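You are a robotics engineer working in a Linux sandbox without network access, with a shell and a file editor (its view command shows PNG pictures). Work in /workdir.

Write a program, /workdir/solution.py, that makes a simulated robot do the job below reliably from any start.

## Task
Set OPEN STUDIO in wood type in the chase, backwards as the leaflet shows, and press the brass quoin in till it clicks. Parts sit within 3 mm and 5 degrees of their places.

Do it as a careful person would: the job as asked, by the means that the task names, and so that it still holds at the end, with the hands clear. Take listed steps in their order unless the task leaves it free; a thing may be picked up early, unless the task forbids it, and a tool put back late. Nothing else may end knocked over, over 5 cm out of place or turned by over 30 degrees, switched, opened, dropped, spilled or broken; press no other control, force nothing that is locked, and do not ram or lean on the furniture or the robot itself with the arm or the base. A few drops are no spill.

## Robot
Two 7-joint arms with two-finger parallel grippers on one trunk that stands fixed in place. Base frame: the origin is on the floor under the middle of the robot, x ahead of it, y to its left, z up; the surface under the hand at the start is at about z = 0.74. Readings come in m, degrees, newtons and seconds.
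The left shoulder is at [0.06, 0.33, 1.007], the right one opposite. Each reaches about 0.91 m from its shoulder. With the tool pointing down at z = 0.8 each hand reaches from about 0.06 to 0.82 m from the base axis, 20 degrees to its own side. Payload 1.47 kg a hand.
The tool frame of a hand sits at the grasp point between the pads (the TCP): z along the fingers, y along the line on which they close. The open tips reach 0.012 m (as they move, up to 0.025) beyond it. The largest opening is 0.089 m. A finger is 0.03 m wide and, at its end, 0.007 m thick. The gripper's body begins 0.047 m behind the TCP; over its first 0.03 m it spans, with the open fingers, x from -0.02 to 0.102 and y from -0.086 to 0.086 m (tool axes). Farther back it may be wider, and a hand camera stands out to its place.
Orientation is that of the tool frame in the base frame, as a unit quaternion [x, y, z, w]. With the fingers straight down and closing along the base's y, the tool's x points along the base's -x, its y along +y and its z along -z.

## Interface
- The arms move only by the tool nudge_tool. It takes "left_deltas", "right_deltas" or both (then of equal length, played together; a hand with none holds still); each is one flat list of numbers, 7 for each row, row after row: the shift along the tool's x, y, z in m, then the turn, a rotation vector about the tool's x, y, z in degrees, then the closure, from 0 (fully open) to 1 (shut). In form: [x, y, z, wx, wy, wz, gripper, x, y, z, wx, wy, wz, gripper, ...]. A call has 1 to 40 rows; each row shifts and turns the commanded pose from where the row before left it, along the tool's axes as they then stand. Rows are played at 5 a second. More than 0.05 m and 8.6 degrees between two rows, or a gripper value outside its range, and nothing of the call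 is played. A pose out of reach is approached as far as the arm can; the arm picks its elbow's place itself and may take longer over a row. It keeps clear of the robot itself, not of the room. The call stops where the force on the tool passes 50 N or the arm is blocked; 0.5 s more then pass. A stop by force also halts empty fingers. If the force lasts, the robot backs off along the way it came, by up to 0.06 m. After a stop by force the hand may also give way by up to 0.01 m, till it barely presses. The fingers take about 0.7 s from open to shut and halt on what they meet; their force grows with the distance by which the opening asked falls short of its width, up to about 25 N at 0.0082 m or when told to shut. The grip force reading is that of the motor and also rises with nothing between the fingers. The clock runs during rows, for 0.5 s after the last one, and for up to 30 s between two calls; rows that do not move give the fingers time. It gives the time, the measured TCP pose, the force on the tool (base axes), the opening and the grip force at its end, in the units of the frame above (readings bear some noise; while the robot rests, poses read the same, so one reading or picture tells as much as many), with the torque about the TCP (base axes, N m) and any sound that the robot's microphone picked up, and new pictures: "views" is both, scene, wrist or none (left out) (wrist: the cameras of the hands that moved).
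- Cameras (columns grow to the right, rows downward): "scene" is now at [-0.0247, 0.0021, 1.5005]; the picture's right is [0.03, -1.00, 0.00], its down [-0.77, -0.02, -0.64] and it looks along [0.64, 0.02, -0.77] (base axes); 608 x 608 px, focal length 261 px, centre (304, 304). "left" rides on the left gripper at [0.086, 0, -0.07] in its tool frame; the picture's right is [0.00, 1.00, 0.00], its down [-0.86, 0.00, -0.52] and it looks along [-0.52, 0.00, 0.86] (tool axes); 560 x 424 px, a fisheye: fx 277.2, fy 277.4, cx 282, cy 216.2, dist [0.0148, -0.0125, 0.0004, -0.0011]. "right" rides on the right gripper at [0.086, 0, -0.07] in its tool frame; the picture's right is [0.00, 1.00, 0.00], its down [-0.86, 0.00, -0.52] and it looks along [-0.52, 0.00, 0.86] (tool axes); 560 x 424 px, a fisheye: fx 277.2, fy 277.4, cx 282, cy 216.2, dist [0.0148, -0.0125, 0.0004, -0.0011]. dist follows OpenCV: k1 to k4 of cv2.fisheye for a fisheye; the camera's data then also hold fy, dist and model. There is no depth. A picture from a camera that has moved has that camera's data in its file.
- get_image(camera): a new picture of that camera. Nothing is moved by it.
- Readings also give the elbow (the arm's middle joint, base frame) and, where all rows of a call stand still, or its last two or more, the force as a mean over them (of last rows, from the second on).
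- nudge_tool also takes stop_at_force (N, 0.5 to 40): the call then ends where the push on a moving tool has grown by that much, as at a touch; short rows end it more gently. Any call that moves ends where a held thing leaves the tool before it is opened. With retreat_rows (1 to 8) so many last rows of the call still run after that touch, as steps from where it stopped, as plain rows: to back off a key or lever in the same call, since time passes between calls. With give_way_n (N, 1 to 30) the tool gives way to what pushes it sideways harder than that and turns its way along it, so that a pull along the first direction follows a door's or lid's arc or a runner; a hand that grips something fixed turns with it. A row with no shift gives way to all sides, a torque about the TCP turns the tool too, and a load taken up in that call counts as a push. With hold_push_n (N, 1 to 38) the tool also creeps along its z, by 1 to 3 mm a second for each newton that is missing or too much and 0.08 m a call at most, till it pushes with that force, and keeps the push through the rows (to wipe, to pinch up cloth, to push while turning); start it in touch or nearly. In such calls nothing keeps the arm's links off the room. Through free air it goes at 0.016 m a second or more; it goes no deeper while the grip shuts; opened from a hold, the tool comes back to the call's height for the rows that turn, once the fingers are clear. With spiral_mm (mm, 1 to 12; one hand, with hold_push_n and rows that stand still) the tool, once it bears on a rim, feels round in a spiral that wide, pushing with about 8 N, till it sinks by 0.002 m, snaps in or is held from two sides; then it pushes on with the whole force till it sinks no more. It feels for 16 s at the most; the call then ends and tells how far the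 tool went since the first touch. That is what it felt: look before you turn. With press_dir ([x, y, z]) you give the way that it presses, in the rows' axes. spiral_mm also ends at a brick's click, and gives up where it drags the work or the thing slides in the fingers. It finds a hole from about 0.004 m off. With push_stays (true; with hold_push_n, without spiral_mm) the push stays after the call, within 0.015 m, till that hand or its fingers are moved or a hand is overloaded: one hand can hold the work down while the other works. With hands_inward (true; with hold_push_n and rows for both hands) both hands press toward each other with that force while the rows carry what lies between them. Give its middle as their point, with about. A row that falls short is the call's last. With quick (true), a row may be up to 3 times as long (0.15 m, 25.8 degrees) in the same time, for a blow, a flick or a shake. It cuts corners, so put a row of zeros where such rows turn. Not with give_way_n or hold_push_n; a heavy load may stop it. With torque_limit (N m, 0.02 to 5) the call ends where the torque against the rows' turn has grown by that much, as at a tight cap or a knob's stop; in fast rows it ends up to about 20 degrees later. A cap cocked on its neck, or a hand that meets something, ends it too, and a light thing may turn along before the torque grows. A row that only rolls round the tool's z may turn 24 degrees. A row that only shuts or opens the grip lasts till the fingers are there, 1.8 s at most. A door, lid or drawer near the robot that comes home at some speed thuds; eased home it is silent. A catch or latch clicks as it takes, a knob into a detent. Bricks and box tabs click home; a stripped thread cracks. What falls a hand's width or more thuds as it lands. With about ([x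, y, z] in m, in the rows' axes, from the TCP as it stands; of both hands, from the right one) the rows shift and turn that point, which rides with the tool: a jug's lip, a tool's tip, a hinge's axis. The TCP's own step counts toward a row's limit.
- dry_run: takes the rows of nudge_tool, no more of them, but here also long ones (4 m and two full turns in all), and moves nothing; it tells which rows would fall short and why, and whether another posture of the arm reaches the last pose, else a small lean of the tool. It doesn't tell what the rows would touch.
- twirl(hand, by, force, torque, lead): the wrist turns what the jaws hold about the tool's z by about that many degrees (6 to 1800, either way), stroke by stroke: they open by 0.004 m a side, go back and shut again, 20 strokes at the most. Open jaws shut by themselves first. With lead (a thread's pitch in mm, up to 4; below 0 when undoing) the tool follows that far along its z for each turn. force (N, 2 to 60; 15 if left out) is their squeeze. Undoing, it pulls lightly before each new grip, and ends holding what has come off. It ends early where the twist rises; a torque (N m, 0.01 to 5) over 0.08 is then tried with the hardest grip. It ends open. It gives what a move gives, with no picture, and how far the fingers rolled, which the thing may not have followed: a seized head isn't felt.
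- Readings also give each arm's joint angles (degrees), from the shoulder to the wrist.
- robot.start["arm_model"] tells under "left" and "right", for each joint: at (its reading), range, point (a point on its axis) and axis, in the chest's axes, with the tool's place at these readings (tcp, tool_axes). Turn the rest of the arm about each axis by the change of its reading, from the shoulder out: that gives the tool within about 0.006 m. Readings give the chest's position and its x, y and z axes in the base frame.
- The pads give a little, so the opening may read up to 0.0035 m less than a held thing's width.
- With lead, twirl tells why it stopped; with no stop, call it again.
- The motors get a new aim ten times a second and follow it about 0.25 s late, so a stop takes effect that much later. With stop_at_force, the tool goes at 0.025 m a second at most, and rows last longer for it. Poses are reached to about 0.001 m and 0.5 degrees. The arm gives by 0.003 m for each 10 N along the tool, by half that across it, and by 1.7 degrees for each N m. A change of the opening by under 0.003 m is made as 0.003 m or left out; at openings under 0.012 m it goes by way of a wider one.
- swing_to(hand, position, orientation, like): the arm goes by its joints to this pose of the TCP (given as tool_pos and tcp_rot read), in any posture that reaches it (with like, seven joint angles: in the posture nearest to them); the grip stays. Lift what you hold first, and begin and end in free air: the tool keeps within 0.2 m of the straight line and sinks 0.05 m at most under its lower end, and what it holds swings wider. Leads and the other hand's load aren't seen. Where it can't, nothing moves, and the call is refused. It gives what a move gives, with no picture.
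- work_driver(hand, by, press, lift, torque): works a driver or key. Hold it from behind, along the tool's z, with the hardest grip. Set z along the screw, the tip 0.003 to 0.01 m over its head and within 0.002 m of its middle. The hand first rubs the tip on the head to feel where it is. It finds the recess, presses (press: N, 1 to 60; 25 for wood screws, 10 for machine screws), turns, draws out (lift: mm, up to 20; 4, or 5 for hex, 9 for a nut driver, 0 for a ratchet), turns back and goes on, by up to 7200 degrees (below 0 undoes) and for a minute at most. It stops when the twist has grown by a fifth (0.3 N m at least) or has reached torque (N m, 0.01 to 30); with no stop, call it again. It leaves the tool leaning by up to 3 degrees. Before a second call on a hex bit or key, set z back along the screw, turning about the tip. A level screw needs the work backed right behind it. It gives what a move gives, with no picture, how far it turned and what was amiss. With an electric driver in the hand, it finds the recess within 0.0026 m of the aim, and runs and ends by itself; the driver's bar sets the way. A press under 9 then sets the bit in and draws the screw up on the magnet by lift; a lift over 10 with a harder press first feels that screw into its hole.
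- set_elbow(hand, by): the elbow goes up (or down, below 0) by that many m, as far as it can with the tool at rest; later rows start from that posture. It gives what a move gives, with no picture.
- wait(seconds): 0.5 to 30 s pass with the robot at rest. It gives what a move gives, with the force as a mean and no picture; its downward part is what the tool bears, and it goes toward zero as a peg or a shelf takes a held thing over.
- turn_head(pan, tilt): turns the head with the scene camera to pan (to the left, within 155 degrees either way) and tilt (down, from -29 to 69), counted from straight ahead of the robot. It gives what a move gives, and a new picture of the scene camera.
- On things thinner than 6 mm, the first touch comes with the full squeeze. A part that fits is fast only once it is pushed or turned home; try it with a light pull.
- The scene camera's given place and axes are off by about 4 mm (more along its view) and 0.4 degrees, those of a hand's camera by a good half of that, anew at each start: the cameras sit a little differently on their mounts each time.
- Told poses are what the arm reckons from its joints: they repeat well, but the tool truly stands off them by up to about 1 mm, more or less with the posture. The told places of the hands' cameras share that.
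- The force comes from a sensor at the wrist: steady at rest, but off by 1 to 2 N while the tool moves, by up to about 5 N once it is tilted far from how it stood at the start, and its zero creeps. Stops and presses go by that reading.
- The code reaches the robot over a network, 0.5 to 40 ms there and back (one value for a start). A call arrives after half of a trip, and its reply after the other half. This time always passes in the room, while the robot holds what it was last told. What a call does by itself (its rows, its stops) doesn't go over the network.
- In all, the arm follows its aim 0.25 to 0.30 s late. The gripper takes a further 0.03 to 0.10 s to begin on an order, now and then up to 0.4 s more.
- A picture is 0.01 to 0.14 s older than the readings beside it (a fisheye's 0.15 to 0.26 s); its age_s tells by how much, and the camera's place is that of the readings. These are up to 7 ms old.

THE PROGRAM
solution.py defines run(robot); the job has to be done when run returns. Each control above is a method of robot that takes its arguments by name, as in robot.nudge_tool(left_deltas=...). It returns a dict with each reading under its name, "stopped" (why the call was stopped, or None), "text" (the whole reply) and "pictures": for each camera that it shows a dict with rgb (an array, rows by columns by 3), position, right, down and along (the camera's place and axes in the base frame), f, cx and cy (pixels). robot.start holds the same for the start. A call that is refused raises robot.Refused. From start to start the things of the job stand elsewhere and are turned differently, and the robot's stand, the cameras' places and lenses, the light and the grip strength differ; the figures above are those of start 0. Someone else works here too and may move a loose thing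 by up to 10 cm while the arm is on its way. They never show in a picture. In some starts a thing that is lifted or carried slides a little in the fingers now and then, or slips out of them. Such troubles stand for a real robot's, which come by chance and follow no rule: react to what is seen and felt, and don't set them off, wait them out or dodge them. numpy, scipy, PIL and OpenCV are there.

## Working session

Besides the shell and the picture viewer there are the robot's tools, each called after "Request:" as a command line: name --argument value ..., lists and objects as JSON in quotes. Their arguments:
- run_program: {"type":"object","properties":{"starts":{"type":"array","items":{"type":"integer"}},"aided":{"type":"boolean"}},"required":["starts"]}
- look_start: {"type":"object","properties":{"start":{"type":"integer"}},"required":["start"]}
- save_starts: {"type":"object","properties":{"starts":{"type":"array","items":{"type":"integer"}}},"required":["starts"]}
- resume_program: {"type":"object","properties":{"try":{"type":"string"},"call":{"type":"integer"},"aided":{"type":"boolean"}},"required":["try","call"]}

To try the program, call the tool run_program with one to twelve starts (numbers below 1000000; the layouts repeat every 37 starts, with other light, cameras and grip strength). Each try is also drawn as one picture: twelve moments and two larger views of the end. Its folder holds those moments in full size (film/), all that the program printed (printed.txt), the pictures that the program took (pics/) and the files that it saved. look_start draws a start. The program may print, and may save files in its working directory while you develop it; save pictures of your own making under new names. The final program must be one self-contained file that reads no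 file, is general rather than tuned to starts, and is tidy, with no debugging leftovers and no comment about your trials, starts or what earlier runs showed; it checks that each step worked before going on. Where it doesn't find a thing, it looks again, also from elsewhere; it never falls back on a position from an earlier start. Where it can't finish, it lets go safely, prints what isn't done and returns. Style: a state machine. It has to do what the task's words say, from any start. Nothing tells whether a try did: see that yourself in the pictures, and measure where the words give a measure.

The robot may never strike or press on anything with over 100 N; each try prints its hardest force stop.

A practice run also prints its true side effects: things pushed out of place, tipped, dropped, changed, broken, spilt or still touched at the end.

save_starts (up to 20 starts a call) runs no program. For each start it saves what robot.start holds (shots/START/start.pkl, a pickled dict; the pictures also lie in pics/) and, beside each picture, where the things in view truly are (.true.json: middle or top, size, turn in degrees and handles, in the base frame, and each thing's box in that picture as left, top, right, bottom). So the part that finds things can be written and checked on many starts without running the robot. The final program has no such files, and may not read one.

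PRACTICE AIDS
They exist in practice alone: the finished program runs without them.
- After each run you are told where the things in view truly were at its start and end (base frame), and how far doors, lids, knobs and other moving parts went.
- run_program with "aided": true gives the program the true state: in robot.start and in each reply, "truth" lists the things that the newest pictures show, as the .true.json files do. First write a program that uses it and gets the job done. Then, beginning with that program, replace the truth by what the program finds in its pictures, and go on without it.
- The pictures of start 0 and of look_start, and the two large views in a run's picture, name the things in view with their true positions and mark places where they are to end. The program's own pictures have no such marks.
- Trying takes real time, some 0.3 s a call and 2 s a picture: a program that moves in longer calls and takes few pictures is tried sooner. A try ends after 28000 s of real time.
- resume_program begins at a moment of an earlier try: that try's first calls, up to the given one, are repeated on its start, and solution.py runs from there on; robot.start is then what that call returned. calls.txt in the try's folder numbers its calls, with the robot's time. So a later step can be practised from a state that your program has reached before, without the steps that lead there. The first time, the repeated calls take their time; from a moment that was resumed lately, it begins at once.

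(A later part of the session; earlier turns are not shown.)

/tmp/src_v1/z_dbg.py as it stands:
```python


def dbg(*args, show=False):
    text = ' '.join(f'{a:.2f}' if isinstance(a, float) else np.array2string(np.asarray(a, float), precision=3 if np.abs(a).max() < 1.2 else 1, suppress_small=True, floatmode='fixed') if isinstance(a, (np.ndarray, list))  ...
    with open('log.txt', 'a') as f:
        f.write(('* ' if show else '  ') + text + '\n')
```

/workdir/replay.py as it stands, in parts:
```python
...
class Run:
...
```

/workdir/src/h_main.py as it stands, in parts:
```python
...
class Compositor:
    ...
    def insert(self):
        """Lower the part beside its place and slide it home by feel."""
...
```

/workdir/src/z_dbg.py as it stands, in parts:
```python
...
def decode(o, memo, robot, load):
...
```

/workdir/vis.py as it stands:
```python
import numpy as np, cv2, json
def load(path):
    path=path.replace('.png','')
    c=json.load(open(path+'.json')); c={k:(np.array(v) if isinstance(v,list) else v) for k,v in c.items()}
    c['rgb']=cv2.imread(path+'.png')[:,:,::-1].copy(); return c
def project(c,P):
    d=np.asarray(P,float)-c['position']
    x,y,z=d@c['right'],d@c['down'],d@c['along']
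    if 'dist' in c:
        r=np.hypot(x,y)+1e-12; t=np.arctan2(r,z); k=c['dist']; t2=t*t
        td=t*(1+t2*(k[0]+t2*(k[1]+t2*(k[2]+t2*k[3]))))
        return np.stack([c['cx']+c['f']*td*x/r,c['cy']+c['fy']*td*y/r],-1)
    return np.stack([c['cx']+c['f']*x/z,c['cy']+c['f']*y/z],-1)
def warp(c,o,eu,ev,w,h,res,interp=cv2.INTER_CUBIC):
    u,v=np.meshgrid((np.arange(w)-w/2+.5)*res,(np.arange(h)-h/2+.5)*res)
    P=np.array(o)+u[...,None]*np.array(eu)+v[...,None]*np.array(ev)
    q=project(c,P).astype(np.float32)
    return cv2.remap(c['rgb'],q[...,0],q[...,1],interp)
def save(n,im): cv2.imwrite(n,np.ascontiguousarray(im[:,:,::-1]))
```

```bash
cd /workdir && cat src/z_dbg.py replay.py dev.py; cat /tmp/plan.py; ls runs runs/* | head -80
```

```text
import pickle, os, time


def dbg(*args, show=False):
    text = ' '.join(f'{a:.2f}' if isinstance(a, (float, np.floating)) else np.array2string(np.asarray(a, float), precision=3 if np.abs(a).max() < 1.2 else 1, suppress_small=True, floatmode='fixed') if isinstance(a, (np.ndarray, list)) else str(a) for a in args)
    with open('log.txt', 'a') as f:
        f.write(('* ' if show else '  ') + text + '\n')


def encode(o, memo):
    if isinstance(o, (Recorder,)):
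        return ('@', 'robot')
    if isinstance(o, Shape):
        return ('@', 'shape', next(k for k, v in SHAPES.items() if v is o))
    if isinstance(o, np.random.Generator):
        return ('@', 'rng')
    if isinstance(o, (Pose, Part, Slot, Plan, Arm, Bench, Planner, Compositor, HandPicture)):
        if id(o) in memo:
            return ('@', 'ref', id(o))
        memo[id(o)] = o
        d = dict(o.__dict__)
        if isinstance(o, HandPicture):
            d = dict(args=o.args, standard=getattr(o, 'standard', None))
        return ('@', 'obj', id(o), type(o).__name__, encode(d, memo))
    if isinstance(o, dict):
        return ('@', type(o).__name__, [(encode(k, memo), encode(v, memo)) for k, v in o.items() if not (isinstance(k, str) and k == 'rgb')])
    if isinstance(o, (list, tuple)):
        return ('@', 'list' if isinstance(o, list) else 'tuple', [encode(v, memo) for v in o])
    if isinstance(o, np.ndarray):
        return ('@', 'array', o.tolist())
    if isinstance(o, np.generic):
        return o.item()
    return o


def decode(o, memo, robot, load):
    if not (isinstance(o, tuple) and o and o[0] == '@'):
        return o
    d = lambda v: decode(v, memo, robot, load)
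    tag = o[1]
    if tag == 'robot': return robot
    if tag == 'shape': return SHAPES[o[2]]
    if tag == 'rng': return np.random.default_rng(0)
    if tag == 'ref': return memo[o[2]]
    if tag == 'array': return np.array(o[2])
    if tag == 'list': return [d(v) for v in o[2]]
    if tag == 'tuple': return tuple(d(v) for v in o[2])
    if tag == 'obj':
        cls = globals()[o[3]]
        x = memo[o[2]] = cls.__new__(cls)
        fields = d(o[4])
        if cls is HandPicture:
            x.__init__(*fields['args'])
            if fields['standard'] is not None:
                x.take_standard(fields['standard'])
        else:
            x.__dict__.update(fields)
        return x
    r = {d(k): d(v) for k, v in o[2]}
    if 'file' in r:
        r['rgb'] = load(r['file'])
    return collections.Counter(r) if tag == 'Counter' else r


_init, _standard = HandPicture.__init__, HandPicture.take_standard
def _init2(self, *args):
    self.args = args
    _init(self, *args)
def _standard2(self, colour):
    self.standard = colour
    _standard(self, colour)
HandPicture.__init__, HandPicture.take_standard = _init2, _standard2


class Recorder:
    def __init__(self, robot):
        self.robot, self.Refused, self.start, self.count, self.fault = robot, robot.Refused, robot.start, 0, None
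        self.write('start', self.start)

    def write(self, *item):
        with open('record.pkl', 'ab') as f:
            pickle.dump((self.count, encode(item, {})), f)

    def __getattr__(self, name):
        def call(**kw):
            if self.fault:
                kw = self.fault(name, kw)
            self.count += 1
            try:
                reply = getattr(self.robot, name)(**kw)
            except self.Refused as e:
                self.write('refused', name, kw, str(e))
                raise
            for camera, data in reply.get('pictures', {}).items():
                data['file'] = '%03d_%s' % (self.count, camera)
            self.write('call', name, kw, reply)
            if 'heard' in reply['text']:
                dbg([l for l in reply['text'].split('\n') if 'heard' in l][0], show=True)
            return reply
        return call


def dbg_robot(robot):
    return Recorder(robot)


def dbg_state(self, state):
    dbg(state.__name__, self.robot.count, '%.0fs' % time.process_time())
    self.robot.write('state', state.__name__, self)
    for hook in HOOKS:
        hook(self, state.__name__)


HOOKS = []
import os; os.environ["OMP_NUM_THREADS"]=os.environ["OPENBLAS_NUM_THREADS"]="1"
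import glob, json, pickle, sys, numpy as np, cv2
for f in sorted(glob.glob('/workdir/src/[a-h]_*.py'))+['/workdir/src/z_dbg.py']: exec(compile(open(f).read(),f,'exec'))
import vis
np.set_printoptions(precision=2,suppress=True,linewidth=170)
QUIET=[False]
def dbg(*args, show=False):
    if not QUIET[0]: print(' '.join(f'{a:.2f}' if isinstance(a,(float,np.floating)) else str(np.round(a,3)) if isinstance(a,(np.ndarray,list)) else str(a) for a in args))
class End(Exception): pass
class Run:
    class Refused(Exception): pass
    def __init__(s,name):
        s.dir=glob.glob(f'/workdir/runs/{name}')[0]+'/'; s.items=[]; s.at=0
        with open(s.dir+'record.pkl','rb') as f:
            while True:
                try: s.items.append(pickle.load(f))
                except EOFError: break
        import re
        tags=[t for c,e in s.items if e[2][0]=='call' for t in re.findall(r"'file', '(\w+)'",str(e))]
        files=sorted(glob.glob(s.dir+'pics/*.png'),key=lambda f:(int(f.split('/')[-1].split('_')[0]),f))
        s.files=dict(zip(tags,[f for f in files if '/000_' not in f]))
    def load(s,n): return cv2.imread(s.files[n])[:,:,::-1].copy()
    def states(s,name=None): return [(k,c,e[2][1]) for k,(c,e) in enumerate(s.items) if e[2][0]=='state' and name in (None,e[2][1])]
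    def restore(s,k):
        s.at=k; s.count=s.items[k][0]; return decode(s.items[k][1],{},s,s.load)[2]
    def state_at(s,count,name):
        return s.restore([k for k,c,n in s.states(name) if c==count][0])
    def next(s,name):
        while True:
            s.at+=1
            if s.at>=len(s.items): raise End()
            c,e=s.items[s.at]
            if e[2][0]=='call' and e[2][1]==name: s.count=c; return decode(e,{},s,s.load)[3]
    def nudge_tool(s,**kw): return s.next('nudge_tool')
    def turn_head(s,**kw): return s.next('turn_head')
    def swing_to(s,**kw): return s.next('swing_to')
    def dry_run(s,**kw): return {'text':''}
    def next_picture(s,C):
        while True:
            r=s.next('nudge_tool')
            if r.get('pictures'):
                arm=[a for a in C.arms if a.name in r['pictures']][0]; arm.read(r)
                return C.photo(arm,C.plan.width if C.held else None)
def draw(im,pic,shape,pose,k=1,off=(0,0),col=(0,255,0)):
    i,P=shape.edges_from(pose.to_local(pic.camera.p))
    for u,v in (pic.project(pose.to_world(P))-off+0.5)*k-0.5: cv2.circle(im,(int(round(u)),int(round(v))),1 if k>2 else 0,col,-1)
def overlay(pic,parts,k=2,box=(0,0,560,424),extra=()):
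    x0,y0,x1,y1=box; im=cv2.resize(pic.rgb[y0:y1,x0:x1],None,fx=k,fy=k,interpolation=cv2.INTER_CUBIC)
    for p in parts: draw(im,pic,p.shape,p.pose,k,(x0,y0))
    for sh,po in extra: draw(im,pic,sh,po,k,(x0,y0),(0,255,255))
    return im
import os; os.environ["OMP_NUM_THREADS"]=os.environ["OPENBLAS_NUM_THREADS"]="1"
import glob, json, numpy as np, cv2
for f in sorted(glob.glob('/workdir/src/[a-g]_*.py')): exec(compile(open(f).read(),f,'exec'))
import vis
STARTS=[1,5,14,8,9,11,12,15,17,3]
def survey(s,run='007'):
    d=f'/workdir/runs/{run}_start{s}/'; log=json.load(open(d+'log.json'))[1:]
    fs=sorted(glob.glob(d+'pics/0*_[lr]*.png'))[2:]
    out=[(l['cam'],vis.load(f),Pose(l['p'],Rotation.from_quat(l['q']).as_matrix())) for l,f in zip(log,fs)]
    T={}
    for l in log:
        for t in l['truth']: T[(t['name'],tuple(t['centre']))]=t
    return out,list(T.values())
def draw(im,pic,shape,pose,k=1,off=(0,0),col=(0,255,0)):
    i,P=shape.edges_from(pose.to_local(pic.camera.p))
    for u,v in (pic.project(pose.to_world(P))-off+0.5)*k-0.5: cv2.circle(im,(int(round(u)),int(round(v))),1 if k>2 else 0,col,-1)

_a=np.radians(31.15); NOM=Pose([0.0856,0,-0.069],np.array([[0,1,0],[-np.cos(_a),0,-np.sin(_a)],[-np.sin(_a),0,np.cos(_a)]]).T)
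CH={1:(.54,.08),5:(.69,-.07),14:(.54,-.12),8:(.54,-.02),9:(.54,-.12),11:(.59,-.17),12:(.54,-.17),15:(.54,-.12),17:(.59,-.07),3:(.54,-.07)}
np.set_printoptions(precision=2,suppress=True,linewidth=170)

def pictures(s):
    D,T=survey(s); M={a:find_mount([(d,t) for c,d,t in D if c==a],NOM) for a in('left','right')}
    return [HandPicture(d,t,FULL_GAP,M[c][0]) for c,d,t in D],T,M
def kind(t):
    n=t['name']
    return n[7].upper() if n.startswith('letter') else 'quoin' if 'quoin' in n else 'spacer' if 'spacer' in n else 'stick' if 'stick' in n else None
def true_pose(t):
    z=t['foot_top_z'][0]; z=0.740 if z<0.746 else 0.752
    return Pose([*t['centre'][:2],z+t['size'][2]/2 if not t['tilt'] else t['centre'][2]],turn(UP,t['yaw']))
import functools
pictures=functools.lru_cache(3)(pictures)
def bench_of(s):
    P,T,M=pictures(s); sc=Picture(vis.load(sorted(glob.glob(f'/workdir/runs/007_start{s}/pics/*_scene.png'))[-1]))
    (m1,c),(m2,b)=find_slab([sc],CHASE_OUTER,0.762),find_slab([sc],BOARD_SIZE[:2],0.752)
    B=Bench(c.shifted((0,0,-0.006)),b); ok=B.measure_fixed_things(P)
    return B,P,T,(m1,m2,ok,c.p-B.chase.p,b.p-B.board.p)
def dbg(*a,**k): pass
import sys,time,pickle,os; sys.path.insert(0,'/workdir')
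from dev import *
class R: start=pickle.load(open('/workdir/shots/5/start.pkl','rb'))
arms=[Arm(R,n) for n in('left','right')]
for s in map(int,sys.argv[1:]):
    B,P,T,i=bench_of(s); B.discover(P)
    for p in B.loose:
        if p.kind=='T' and p.pose.tilt>45: p.kind='S'; p.shape=SHAPES['S']
    pl=Planner(B,arms); print('start',s,i[2],(B.chase.p[:2]-CH[s])*1000,B.chase.p[2],(B.board.p-B.chase.p)*1000,len(B.loose))
    for slot in B.slots:
        for n in range(4):
            t0=time.time(); plans=sorted(pl.plans([p for p in B.loose if p.kind==slot.kind],slot,5),key=lambda p:p.cost)
            if not plans: print('  NO PLAN',slot.kind,[p.pose.p for p in B.loose if p.kind==slot.kind]); break
            q=plans[0]; tip=q.grip.to_world((0,0,tip_reach(q.width)))*1000
            d=pl.drops(slot,q.goal,q.grip.p[None],q.grip.R[None],slot.longest_drop+.0005,.001)[0]*1000 if q.final else -1
            if s==int(sys.argv[1]) or q.cost>3.5: print(f'  {slot.kind:6} {q.arm.name:5} cost {q.cost:.1f} n {len(plans)} at',q.part.pose.p[:2],'tip',tip.round(1),'ang',tool_angles(q.pick.R).round(),f'open {(q.opening-q.width)*1000:.0f} drop {d:.1f} t {time.time()-t0:.1f}', '' if q.final else ('REST',q.goal.p[:2],round(q.goal.tilt),tool_angles(q.goal.R@q.grip.R).round()))
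            B.loose.remove(q.part)
            if q.final: slot.part=Part(slot.kind,q.goal); break
            r=levelled(q.goal.R); B.loose.append(Part(slot.kind,Pose((*q.goal.p[:2],B.ground_under(q.goal.p)+abs(r[2])@q.part.shape.half),r)))
runs:
002_start1
003_start0
004_start0
005_start0
006_start1
006_start14
006_start5
007_start1
007_start11
007_start12
007_start14
007_start15
007_start17
007_start3
007_start5
007_start8
007_start9
008_start0
008_start1
008_start10
008_start7
009_start0
009_start10
009_start14
009_start5

runs/002_start1:
pics

runs/003_start0:
calls.txt
film
film.png
pics
printed.txt
solution.py

runs/004_start0:
calls.txt
film
film.png
pics
printed.txt
solution.py

runs/005_start0:
calls.txt
film
film.png
pics
printed.txt
solution.py

runs/006_start1:
calls.txt
film
film.png
pics
printed.txt
solution.py

runs/006_start14:
calls.txt
film
film.png
pics
printed.txt
solution.py

runs/006_start5:
calls.txt
film
film.png
pics
printed.txt
solution.py

runs/007_start1:
calls.txt
```

View /workdir/runs/009_start14/film.png

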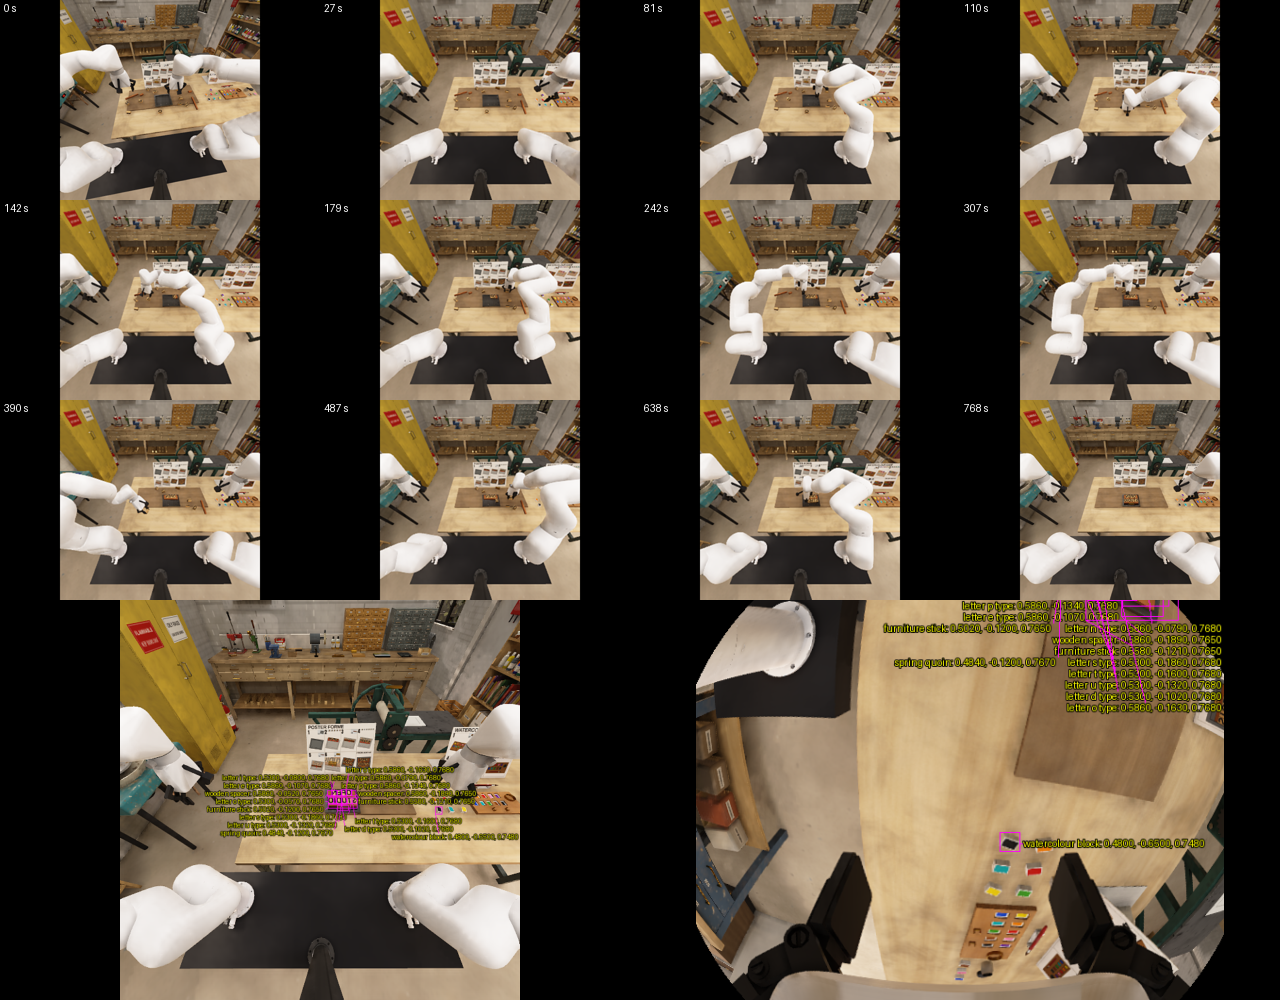

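```bash
cd /workdir && grep -v '^  ' runs/009_start0/log.txt | cut -c1-170 | head -60; grep -E 'drop|slide|lower' runs/009_start10/log.txt | cut -c1-120 | head -90
```

```text
* chase [0.590 0.030 0.756] found O D O T I N U E S P stick spacer spacer stick quoin
* plan spacer right 1.74 [ 0.711 -0.070  0.761] tool [-110.6    0.0    0.0] tip [-6.0  0.0  2.0] 
*   forme spacer [-0.756 -1.034] -0.77 0.99 0.75
* plan O left -0.38 [0.619 0.371 0.764] tool [62.5  0.0 -0.0] tip [-2.0  0.0 -1.5] 
* not there
* around O D T I N U E S P stick spacer stick quoin O quoin
* plan O left -0.38 [0.710 0.379 0.764] tool [61.6  0.0  0.0] tip [-2.0  0.0 -1.5] 
*   forme O [-0.600 -0.349] 0.05 0.68 0.88
* plan P left 1.08 [0.746 0.142 0.764] tool [-170.4   -7.5   -0.0] tip [-6.0  0.0 -1.5] 
*   forme P [-0.964 -0.648] 1.21 0.53 0.88
* plan E right 5.13 [ 0.680 -0.276  0.764] tool [-147.1   15.0   -0.0] tip [-6.0  0.0  3.0] 
*   forme E [-1.081 -0.004] -0.26 0.56 0.79
* plan N left -0.59 [0.457 0.066 0.752] tool [34.7  0.0 -0.0] tip [-2.0  0.0 -1.5] 
*   forme N [-1.123 -0.865] -0.36 0.65 0.88
* plan spacer left 5.17 [0.476 0.289 0.749] tool [157.6  -0.0   0.0] tip [ 0.000  0.000 -1.000] rest
* plan spacer left 0.07 [0.445 0.300 0.749] tool [-110.2   -0.0    0.0] tip [-8.0  0.0 -2.5] 
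*   forme spacer [-1.6 -1.2] -0.18 0.99 0.96
* plan stick left 1.93 [0.651 0.272 0.761] tool [177.1  -0.0  -0.0] tip [0.0 0.0 3.5] 
*   forme stick [-0.090 -0.871] 0.01 0.99 0.86
* plan S left 1.10 [0.436 0.197 0.752] tool [-125.9   -0.0    0.0] tip [0.0 0.0 1.5] 
*   forme S [-0.8 -1.4] 0.44 0.62 0.89
* plan T right 1.46 [ 0.675 -0.329  0.764] tool [91.6 -0.0 -0.0] tip [-4.0  0.0  1.5] 
*   forme T [-1.3 -1.2] 0.15 0.65 0.87
* plan U right 1.46 [ 0.528 -0.181  0.764] tool [-109.9    0.0    0.0] tip [-4.0  0.0  1.5] 
*   forme U [ 0.4 -1.7] 0.57 0.65 0.80
* plan D right 1.53 [ 0.439 -0.064  0.752] tool [165.0  -0.0   0.0] tip [-4.0  0.0  1.5] 
*   forme D [-1.075 -0.774] 0.05 0.44 0.78
* not in reach right [130.2  -0.0   0.0] [89.9 -0.0 -0.0]
* not in reach right [-49.8   0.0  -0.0] [-90.1   0.0   0.0]
* not in reach right [130.2  -0.0   0.0] [-90.1   0.0   0.0]
* not in reach right [-49.8   0.0  -0.0] [89.9 -0.0 -0.0]
* plan I left 3.42 [ 0.638 -0.123  0.764] tool [130.2 -15.0   0.0] tip [12.0  0.0  4.5] 
*   forme I [-2.1 -0.5] -3.79 0.23 0.28
*   forme I [ 0.9 -1.2] -0.33 0.25 0.38
* around O stick quoin quoin I/89
* chase [0.590 0.030 0.756] found O I/90 stick quoin
* chase [0.591 0.029 0.756] found I/86 O stick quoin
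* chase [0.590 0.029 0.756] found O I/90 stick quoin
  drop 3.80
  lower True [-0.321  0.023 -0.179]
  slide True [ 0.2 -3.1 -0.1] [ 0.300  0.900 -0.100]
  slide False [0.276 0.227 0.021] [-1.8  0.8  0.7]
  drop 1.40
  lower True [-0.416  0.126 -0.923]
  slide True [ 0.1 -2.4 -1.1] [0.200 1.100 0.200]
  slide True [ 0.100 -0.099 -0.823] [-0.600  0.300 -0.200]
  drop 1.40
  lower True [0.061 0.123 0.850]
  slide False [-0.2 -2.3  0.7] [-0.2  2.4  0.4]
  slide False [-0.040  0.125  0.550] [-1.7  3.5  0.6]
  drop 0.80
  lower True [ 1.051 -0.148 -0.960]
  slide False [ 0.1 -3.4 -1.2] [ 0.0  1.7 -0.7]
  slide True [ 0.1 -0.5 -1.6] [-0.8  1.4 -0.4]
  drop 2.00
  lower True [ 0.358 -0.082 -0.008]
  slide True [-1.4 -3.2  0.4] [-0.1  1.2 -0.4]
  slide False [-1.1 -4.0  1.0] [ 0.4  3.6 -0.6]
  slide True [-1.6 -1.4  0.2] [-0.1  2.6 -0.2]
  slide False [-1.5 -1.0  0.2] [-2.1  2.9  0.7]
  drop 2.00
  lower True [-0.048  0.365 -0.386]
  slide True [-1.3 -2.9 10.2] [ 0.1  1.4 -0.3]
  slide False [-0.8 -3.2 10.0] [0.1 3.4 0.2]
  lower True [0.100 0.300 1.114]
  slide False [-0.948  0.164 -0.586] [-1.4  3.3  0.5]
  drop 11.00
  lower True [ 0.015 -0.143 -0.304]
  slide True [-0.093 -0.643 -0.304] [-1.2  0.1 -0.1]
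  drop 5.00
  lower True [-0.008  0.596 -0.035]
  slide False [ 0.3 -2.4  0.1] [ 0.400  0.500 -0.200]
  slide True [ 0.392 -1.003 -0.035] [ 0.600  1.100 -0.100]
  drop 5.60
  lower True [ 0.070 -0.170 -0.285]
  slide True [-1.1 -3.1  0.1] [0.900 0.300 0.300]
  slide True [-1.2 -0.4 -0.2] [-0.100 -0.100  0.300]
  drop 5.60
  lower True [0.323 0.432 0.641]
  slide True [-0.4 -2.9  0.8] [-0.1  1.6 -0.4]
  slide True [-0.480 -0.764  0.541] [-1.100  1.000 -0.200]
  drop 6.20
  lower True [0.603 0.231 0.342]
  slide False [ 0.4 -2.7  0.4] [-0.5  1.3 -0.2]
  slide True [ 0.301 -0.965 -0.458] [-0.7  1.6 -0.1]
  drop 5.60
  lower True [0.444 0.535 0.002]
  slide True [-1.5 -3.1  0.5] [ 0.0  1.4 -0.2]
  slide False [-1.0 -2.7  0.8] [-0.4  3.5 -0.1]
  slide True [-0.861 -0.857  0.902] [-0.9  3.0 -0.2]
  drop 6.80
  lower True [ 0.201 -0.569  0.172]
  slide True [-0.4 -3.0  5.0] [-0.1  1.6  0.1]
  lower True [ 0.700  0.101 -0.128]
  slide True [ 0.097 -0.258  0.572] [-0.900  0.800 -0.200]
  drop 11.00
  lower True [ 0.253  0.106 -0.540]
  slide True [ 0.052 -0.294 -0.540] [-0.600  0.000 -0.200]
  drop 3.80
  lower True [ 0.143 -0.048  0.604]
  slide False [-0.1 -0.0  8.3] [-1.3 -0.2 -0.6]
  lower True [0.700 0.100 0.604]
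```

```bash
cd /workdir && for r in 009_start0 009_start10 009_start14 009_start5; do echo == $r; grep -E 'in hand|lost|plan ' runs/$r/log.txt | grep -v '^  plan' | awk '/plan/{k=$3" "$4} /in hand|lost/{print k, $0}' | cut -c1-150 | sed 's/chase True.*//' | head -40; done
```

```text
== 009_start0
spacer right   in hand [-0.600 -0.015 -0.823] [ 0.116  0.706 -0.010] 0.98 0.91 
O left   in hand [ 0.132 -0.049 -0.049] [ 0.071  0.263 -0.131] 0.57 0.74 
P left   in hand [-0.290 -0.028  0.448] [0.283 0.998 0.190] 0.64 0.67 
E right   in hand [-0.118  0.023 -0.573] [-0.169 -0.017 -0.107] 0.62 0.68 
N left   in hand [0.928 0.007 0.324] [0.121 0.555 0.251] 0.54 0.65 
spacer left   in hand [-0.314 -0.072 -0.503] [ 0.1 -1.2 -0.1] 0.99 0.82 
stick left   in hand [-0.018 -0.023 -0.916] [0.075 0.509 0.115] 0.91 0.89 
S left   in hand [-0.369 -0.078 -0.341] [ 0.078 -0.663  0.049] 0.59 0.75 
T right   in hand [-0.455  0.006 -0.869] [ 0.084 -0.653 -0.164] 0.61 0.82 
U right   in hand [0.110 0.028 0.041] [-0.171  0.262 -0.008] 0.56 0.73 
D right   in hand [-0.303 -0.012 -0.224] [-0.304 -0.220 -0.186] 0.55 0.64 
I left   in hand [-0.236  0.087 -0.176] [ 0.058 -0.894 -0.060] 0.75 0.74 
== 009_start10
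spacer left   in hand [-0.128  0.029  0.090] [ 0.068  0.322 -0.147] 0.99 0.96 
O left   in hand [ 0.353 -0.068  0.101] [-0.163 -0.418  0.300] 0.57 0.72 
P left   in hand [-0.382 -0.025 -0.011] [ 0.041 -0.517  0.251] 0.53 0.70 
E right   in hand [ 1.8 -0.0 -0.8] [-0.1  1.2  0.3] 0.61 0.56 
N right   in hand [ 0.308 -0.028  0.193] [0.007 0.082 0.045] 0.49 0.63 
spacer right   in hand [-1.036 -0.024 -1.074] [-0.051 -0.956 -0.214] 0.97 0.94 
stick right   in hand [ 0.5 -0.0 -1.7] [ 0.067 -0.424  0.129] 0.91 0.89 
S left   in hand [ 0.004  0.031 -0.151] [-0.110  0.319  0.017] 0.60 0.75 
T left   in hand [-0.191  0.045 -0.427] [ 0.068  0.219 -0.160] 0.72 0.76 
U right   in hand [-0.489  0.039 -0.982] [0.030 0.095 0.346] 0.42 0.63 
D right   in hand [-0.488  0.020 -0.197] [-0.298  0.352 -0.106] 0.49 0.68 
I right   in hand [-0.842  0.053 -1.199] [-0.514 -0.068 -0.469] 0.75 0.78 
O left   in hand [ 0.071  0.047 -0.145] [ 0.049 -0.128 -0.008] 0.51 0.71 
stick left   in hand [ 0.484  0.058 -1.068] [-0.093  0.597 -0.021] 0.83 0.92 
quoin left   in hand [-0.112 -0.029 -0.624] [-0.193  0.292 -0.373] 0.95 0.70 
== 009_start14
spacer right   in hand [-0.374  0.020 -0.220] [ 0.009 -0.063 -0.037] 0.98 0.96 
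O right   in hand [0.541 0.004 0.518] [ 0.036 -0.051 -0.090] 0.39 0.71 
P right   in hand [-0.264 -0.055  0.485] [-0.026 -0.888 -0.164] 0.48 0.65 
E right   in hand [-0.051 -0.016  0.418] [-0.300 -0.671  0.062] 0.67 0.73 
N left   in hand [ 0.404 -0.073  0.633] [-0.266 -0.081 -0.319] 0.51 0.66 
spacer left   in hand [-0.237 -0.104  0.057] [-0.302 -0.648 -0.323] 0.99 0.88 
stick left   in hand [-0.672 -0.049 -0.607] [ 0.084  0.643 -0.167] 0.95 0.90 
S left * lost stopped in row 5 (left hand): the held thing left the tool; the commanded pose is now the measured one 0.00
S right * in hand [-0.9 -0.0 -3.0] [-0.130 -1.063 -0.329] 0.50 0.72 
S right   in hand [ 0.141 -0.026  0.177] [ 0.003 -0.007 -0.060] 0.49 0.71 
T right   in hand [-0.198 -0.037 -0.314] [ 0.019 -0.549 -0.063] 0.57 0.79 
U right   in hand [ 0.016 -0.083 -0.135] [ 0.084 -0.981 -0.240] 0.45 0.67 
D left * lost stopped in row 5 (left hand): the held thing left the tool; the commanded pose is now the measured one 0.00
D left   in hand [ 0.104 -0.103  0.252] [ 0.014 -0.585 -0.352] 0.48 0.75 
I right   in hand [-0.048 -0.095  0.249] [0.004 1.046 0.029] 0.68 0.77 
O right   in hand [-0.135 -0.034 -0.047] [ 0.246  0.770 -0.078] 0.47 0.68 
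stick right   in hand [ 0.042  0.044 -0.054] [-0.1 -1.2 -0.2] 0.95 0.87 
quoin right   in hand [ 0.236  0.075 -0.173] [-0.076  0.301 -0.444] 0.95 0.83 
== 009_start5
spacer right   in hand [ 0.152 -0.021  0.622] [0.0 1.7 0.2] 0.91 0.88 
O right   in hand [-0.310  0.011 -0.194] [-0.036 -0.676 -0.171] 0.26 0.64 
P right   in hand [ 0.160 -0.118  0.480] [-0.252  0.443 -0.529] 0.45 0.65 
E right   in hand [ 0.467  0.008 -0.334] [ 0.079  0.176 -0.369] 0.56 0.78 
N left   in hand [-0.117 -0.029 -0.005] [-0.102 -0.132  0.200] 0.70 0.82 
spacer left * in hand [-0.3  0.0  4.5] [ 0.0 -3.0 -0.1] 0.98 0.97 
spacer left * in hand [-0.4  0.0  4.3] [ 0.0 -2.9  0.1] 0.99 0.97 
spacer left * in hand [-0.4  0.0  4.2] [ 0.1 -2.7  0.1] 0.99 0.97 
```

```bash
cd /workdir && cat > /tmp/j3.py <<'E'
import sys; sys.path.insert(0,'/workdir')
from replay import *
for n in ('009_start0','009_start10','009_start14'):
    R=Run(n); last={}; out=[]
    for c,e in R.items:
        if e[2][0]=='call' and e[2][1]!='dry_run':
            r=dict((k,v) for k,v in e[2][3][2] if isinstance(k,str) and 'joint' in k)
            last={k[0]:decode(v,{},None,None) for k,v in r.items()}
        if e[2][0]=='state' and e[2][1]=='choose' and last:
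            out.append('L%d/%d R%d/%d'%(last['l'][0],last['l'][2],last['r'][0],last['r'][2]))
    print(n,' | '.join(out))
E
python3 /tmp/j3.py; sed -n 1,12p runs/009_start14/calls.txt | cut -c1-200; cat runs/009_start14/printed.txt
```

```text
1 2.0 s swing_to
2 4.7 s swing_to
3 5.8 s turn_head
4 12.3 s nudge_tool
5 14.5 s nudge_tool
6 16.6 s nudge_tool
7 18.6 s nudge_tool
8 20.6 s nudge_tool
9 22.8 s nudge_tool
10 26.6 s nudge_tool
11 28.7 s nudge_tool
12 30.9 s nudge_tool
The forme is set and the quoin has clicked.Traceback (most recent call last):
  File "/tmp/j3.py", line 10, in <module>
    out.append('L%d/%d R%d/%d'%(last['l'][0],last['l'][2],last['r'][0],last['r'][2]))
                                                                       ~~~~~~~~~^^^
IndexError: list index out of range
```

```bash
cd /workdir && sed -i "s/'joint' in k/k.endswith('joint angles')/" /tmp/j3.py && python3 /tmp/j3.py; python3 - <<'E'
import sys; sys.path.insert(0,'/workdir')
from replay import *
R=Run('009_start14')
for c,e in R.items[5:12]:
    if e[2][0]=='call': print([k for k,v in e[2][3][2]]); break
E
```

```text
009_start0 L-19/-1 R-9/8 | L-19/-1 R49/-31 | L0/-6 R44/-43 | L21/7 R44/-43 | L45/-26 R44/-43 | L43/-43 R58/-51 | L56/-51 R64/-47 | L98/-94 R64/-47 | L55/-50 R64/-47 | L61/-49 R63/-47 | L66/-47 R63/-47 | L51/-46 R175/-112 | L51/-46 R175/-91 | L51/-46 R175/-90 | L71/-56 R104/-31 | L103/-141 R132/-79 | L42/-79 R82/-43 | L100/-140 R135/-75
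009_start10 L-18/-2 R-11/3 | L1/52 R-17/-3 | L29/19 R-17/-3 | L-3/47 R-17/-3 | L-50/21 R19/11 | L-50/21 R50/-20 | L-50/21 R49/-19 | L-50/21 R25/3 | L-104/131 R4/-19 | L-104/130 R4/-19 | L-129/134 R47/-13 | L-129/134 R48/-12 | L-129/134 R49/-10 | L23/18 R35/-40 | L-13/54 R35/-40 | L-16/58 R35/-40
009_start14 L-19/-1 R-17/-1 | L-19/-1 R51/-36 | L-19/-1 R55/-39 | L-19/-1 R56/-39 | L-19/-1 R59/-39 | L-3/63 R52/-46 | L-8/64 R52/-46 | L2/62 R52/-46 | L-102/114 R52/-46 | L-40/58 R52/-46 | L-55/69 R52/-46 | L-64/75 R52/-46 | L-42/113 R52/-46 | L-12/42 R52/-46 | L-17/12 R52/-46 | L2/47 R52/-46 | L17/16 R52/-46 | L8/-22 R57/-38 | L8/-22 R62/-40 | L8/-22 R63/-39 | L40/-14 R57/-47 | L47/-22 R57/-47 | L49/-12 R57/-47 | L27/-35 R59/-37 | L27/-35 R50/-27 | L27/-35 R51/-31 | L27/-35 R59/-30
['stopped', 'text', 'time', 'left_tool_pos', 'left_tcp_rot', 'left_contact_force', 'left_mean force', 'left_ft_torque', 'left_finger_gap', 'left_gripper_force', 'left_joint angles', 'left_elbow', 'right_tool_pos', 'right_tcp_rot', 'right_contact_force', 'right_mean force', 'right_ft_torque', 'right_finger_gap', 'right_gripper_force', 'right_joint angles', 'right_elbow', "left joints allow a turn about the tool's z of", 'chest position', 'chest axes', 'head pan, tilt', 'pictures']
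```

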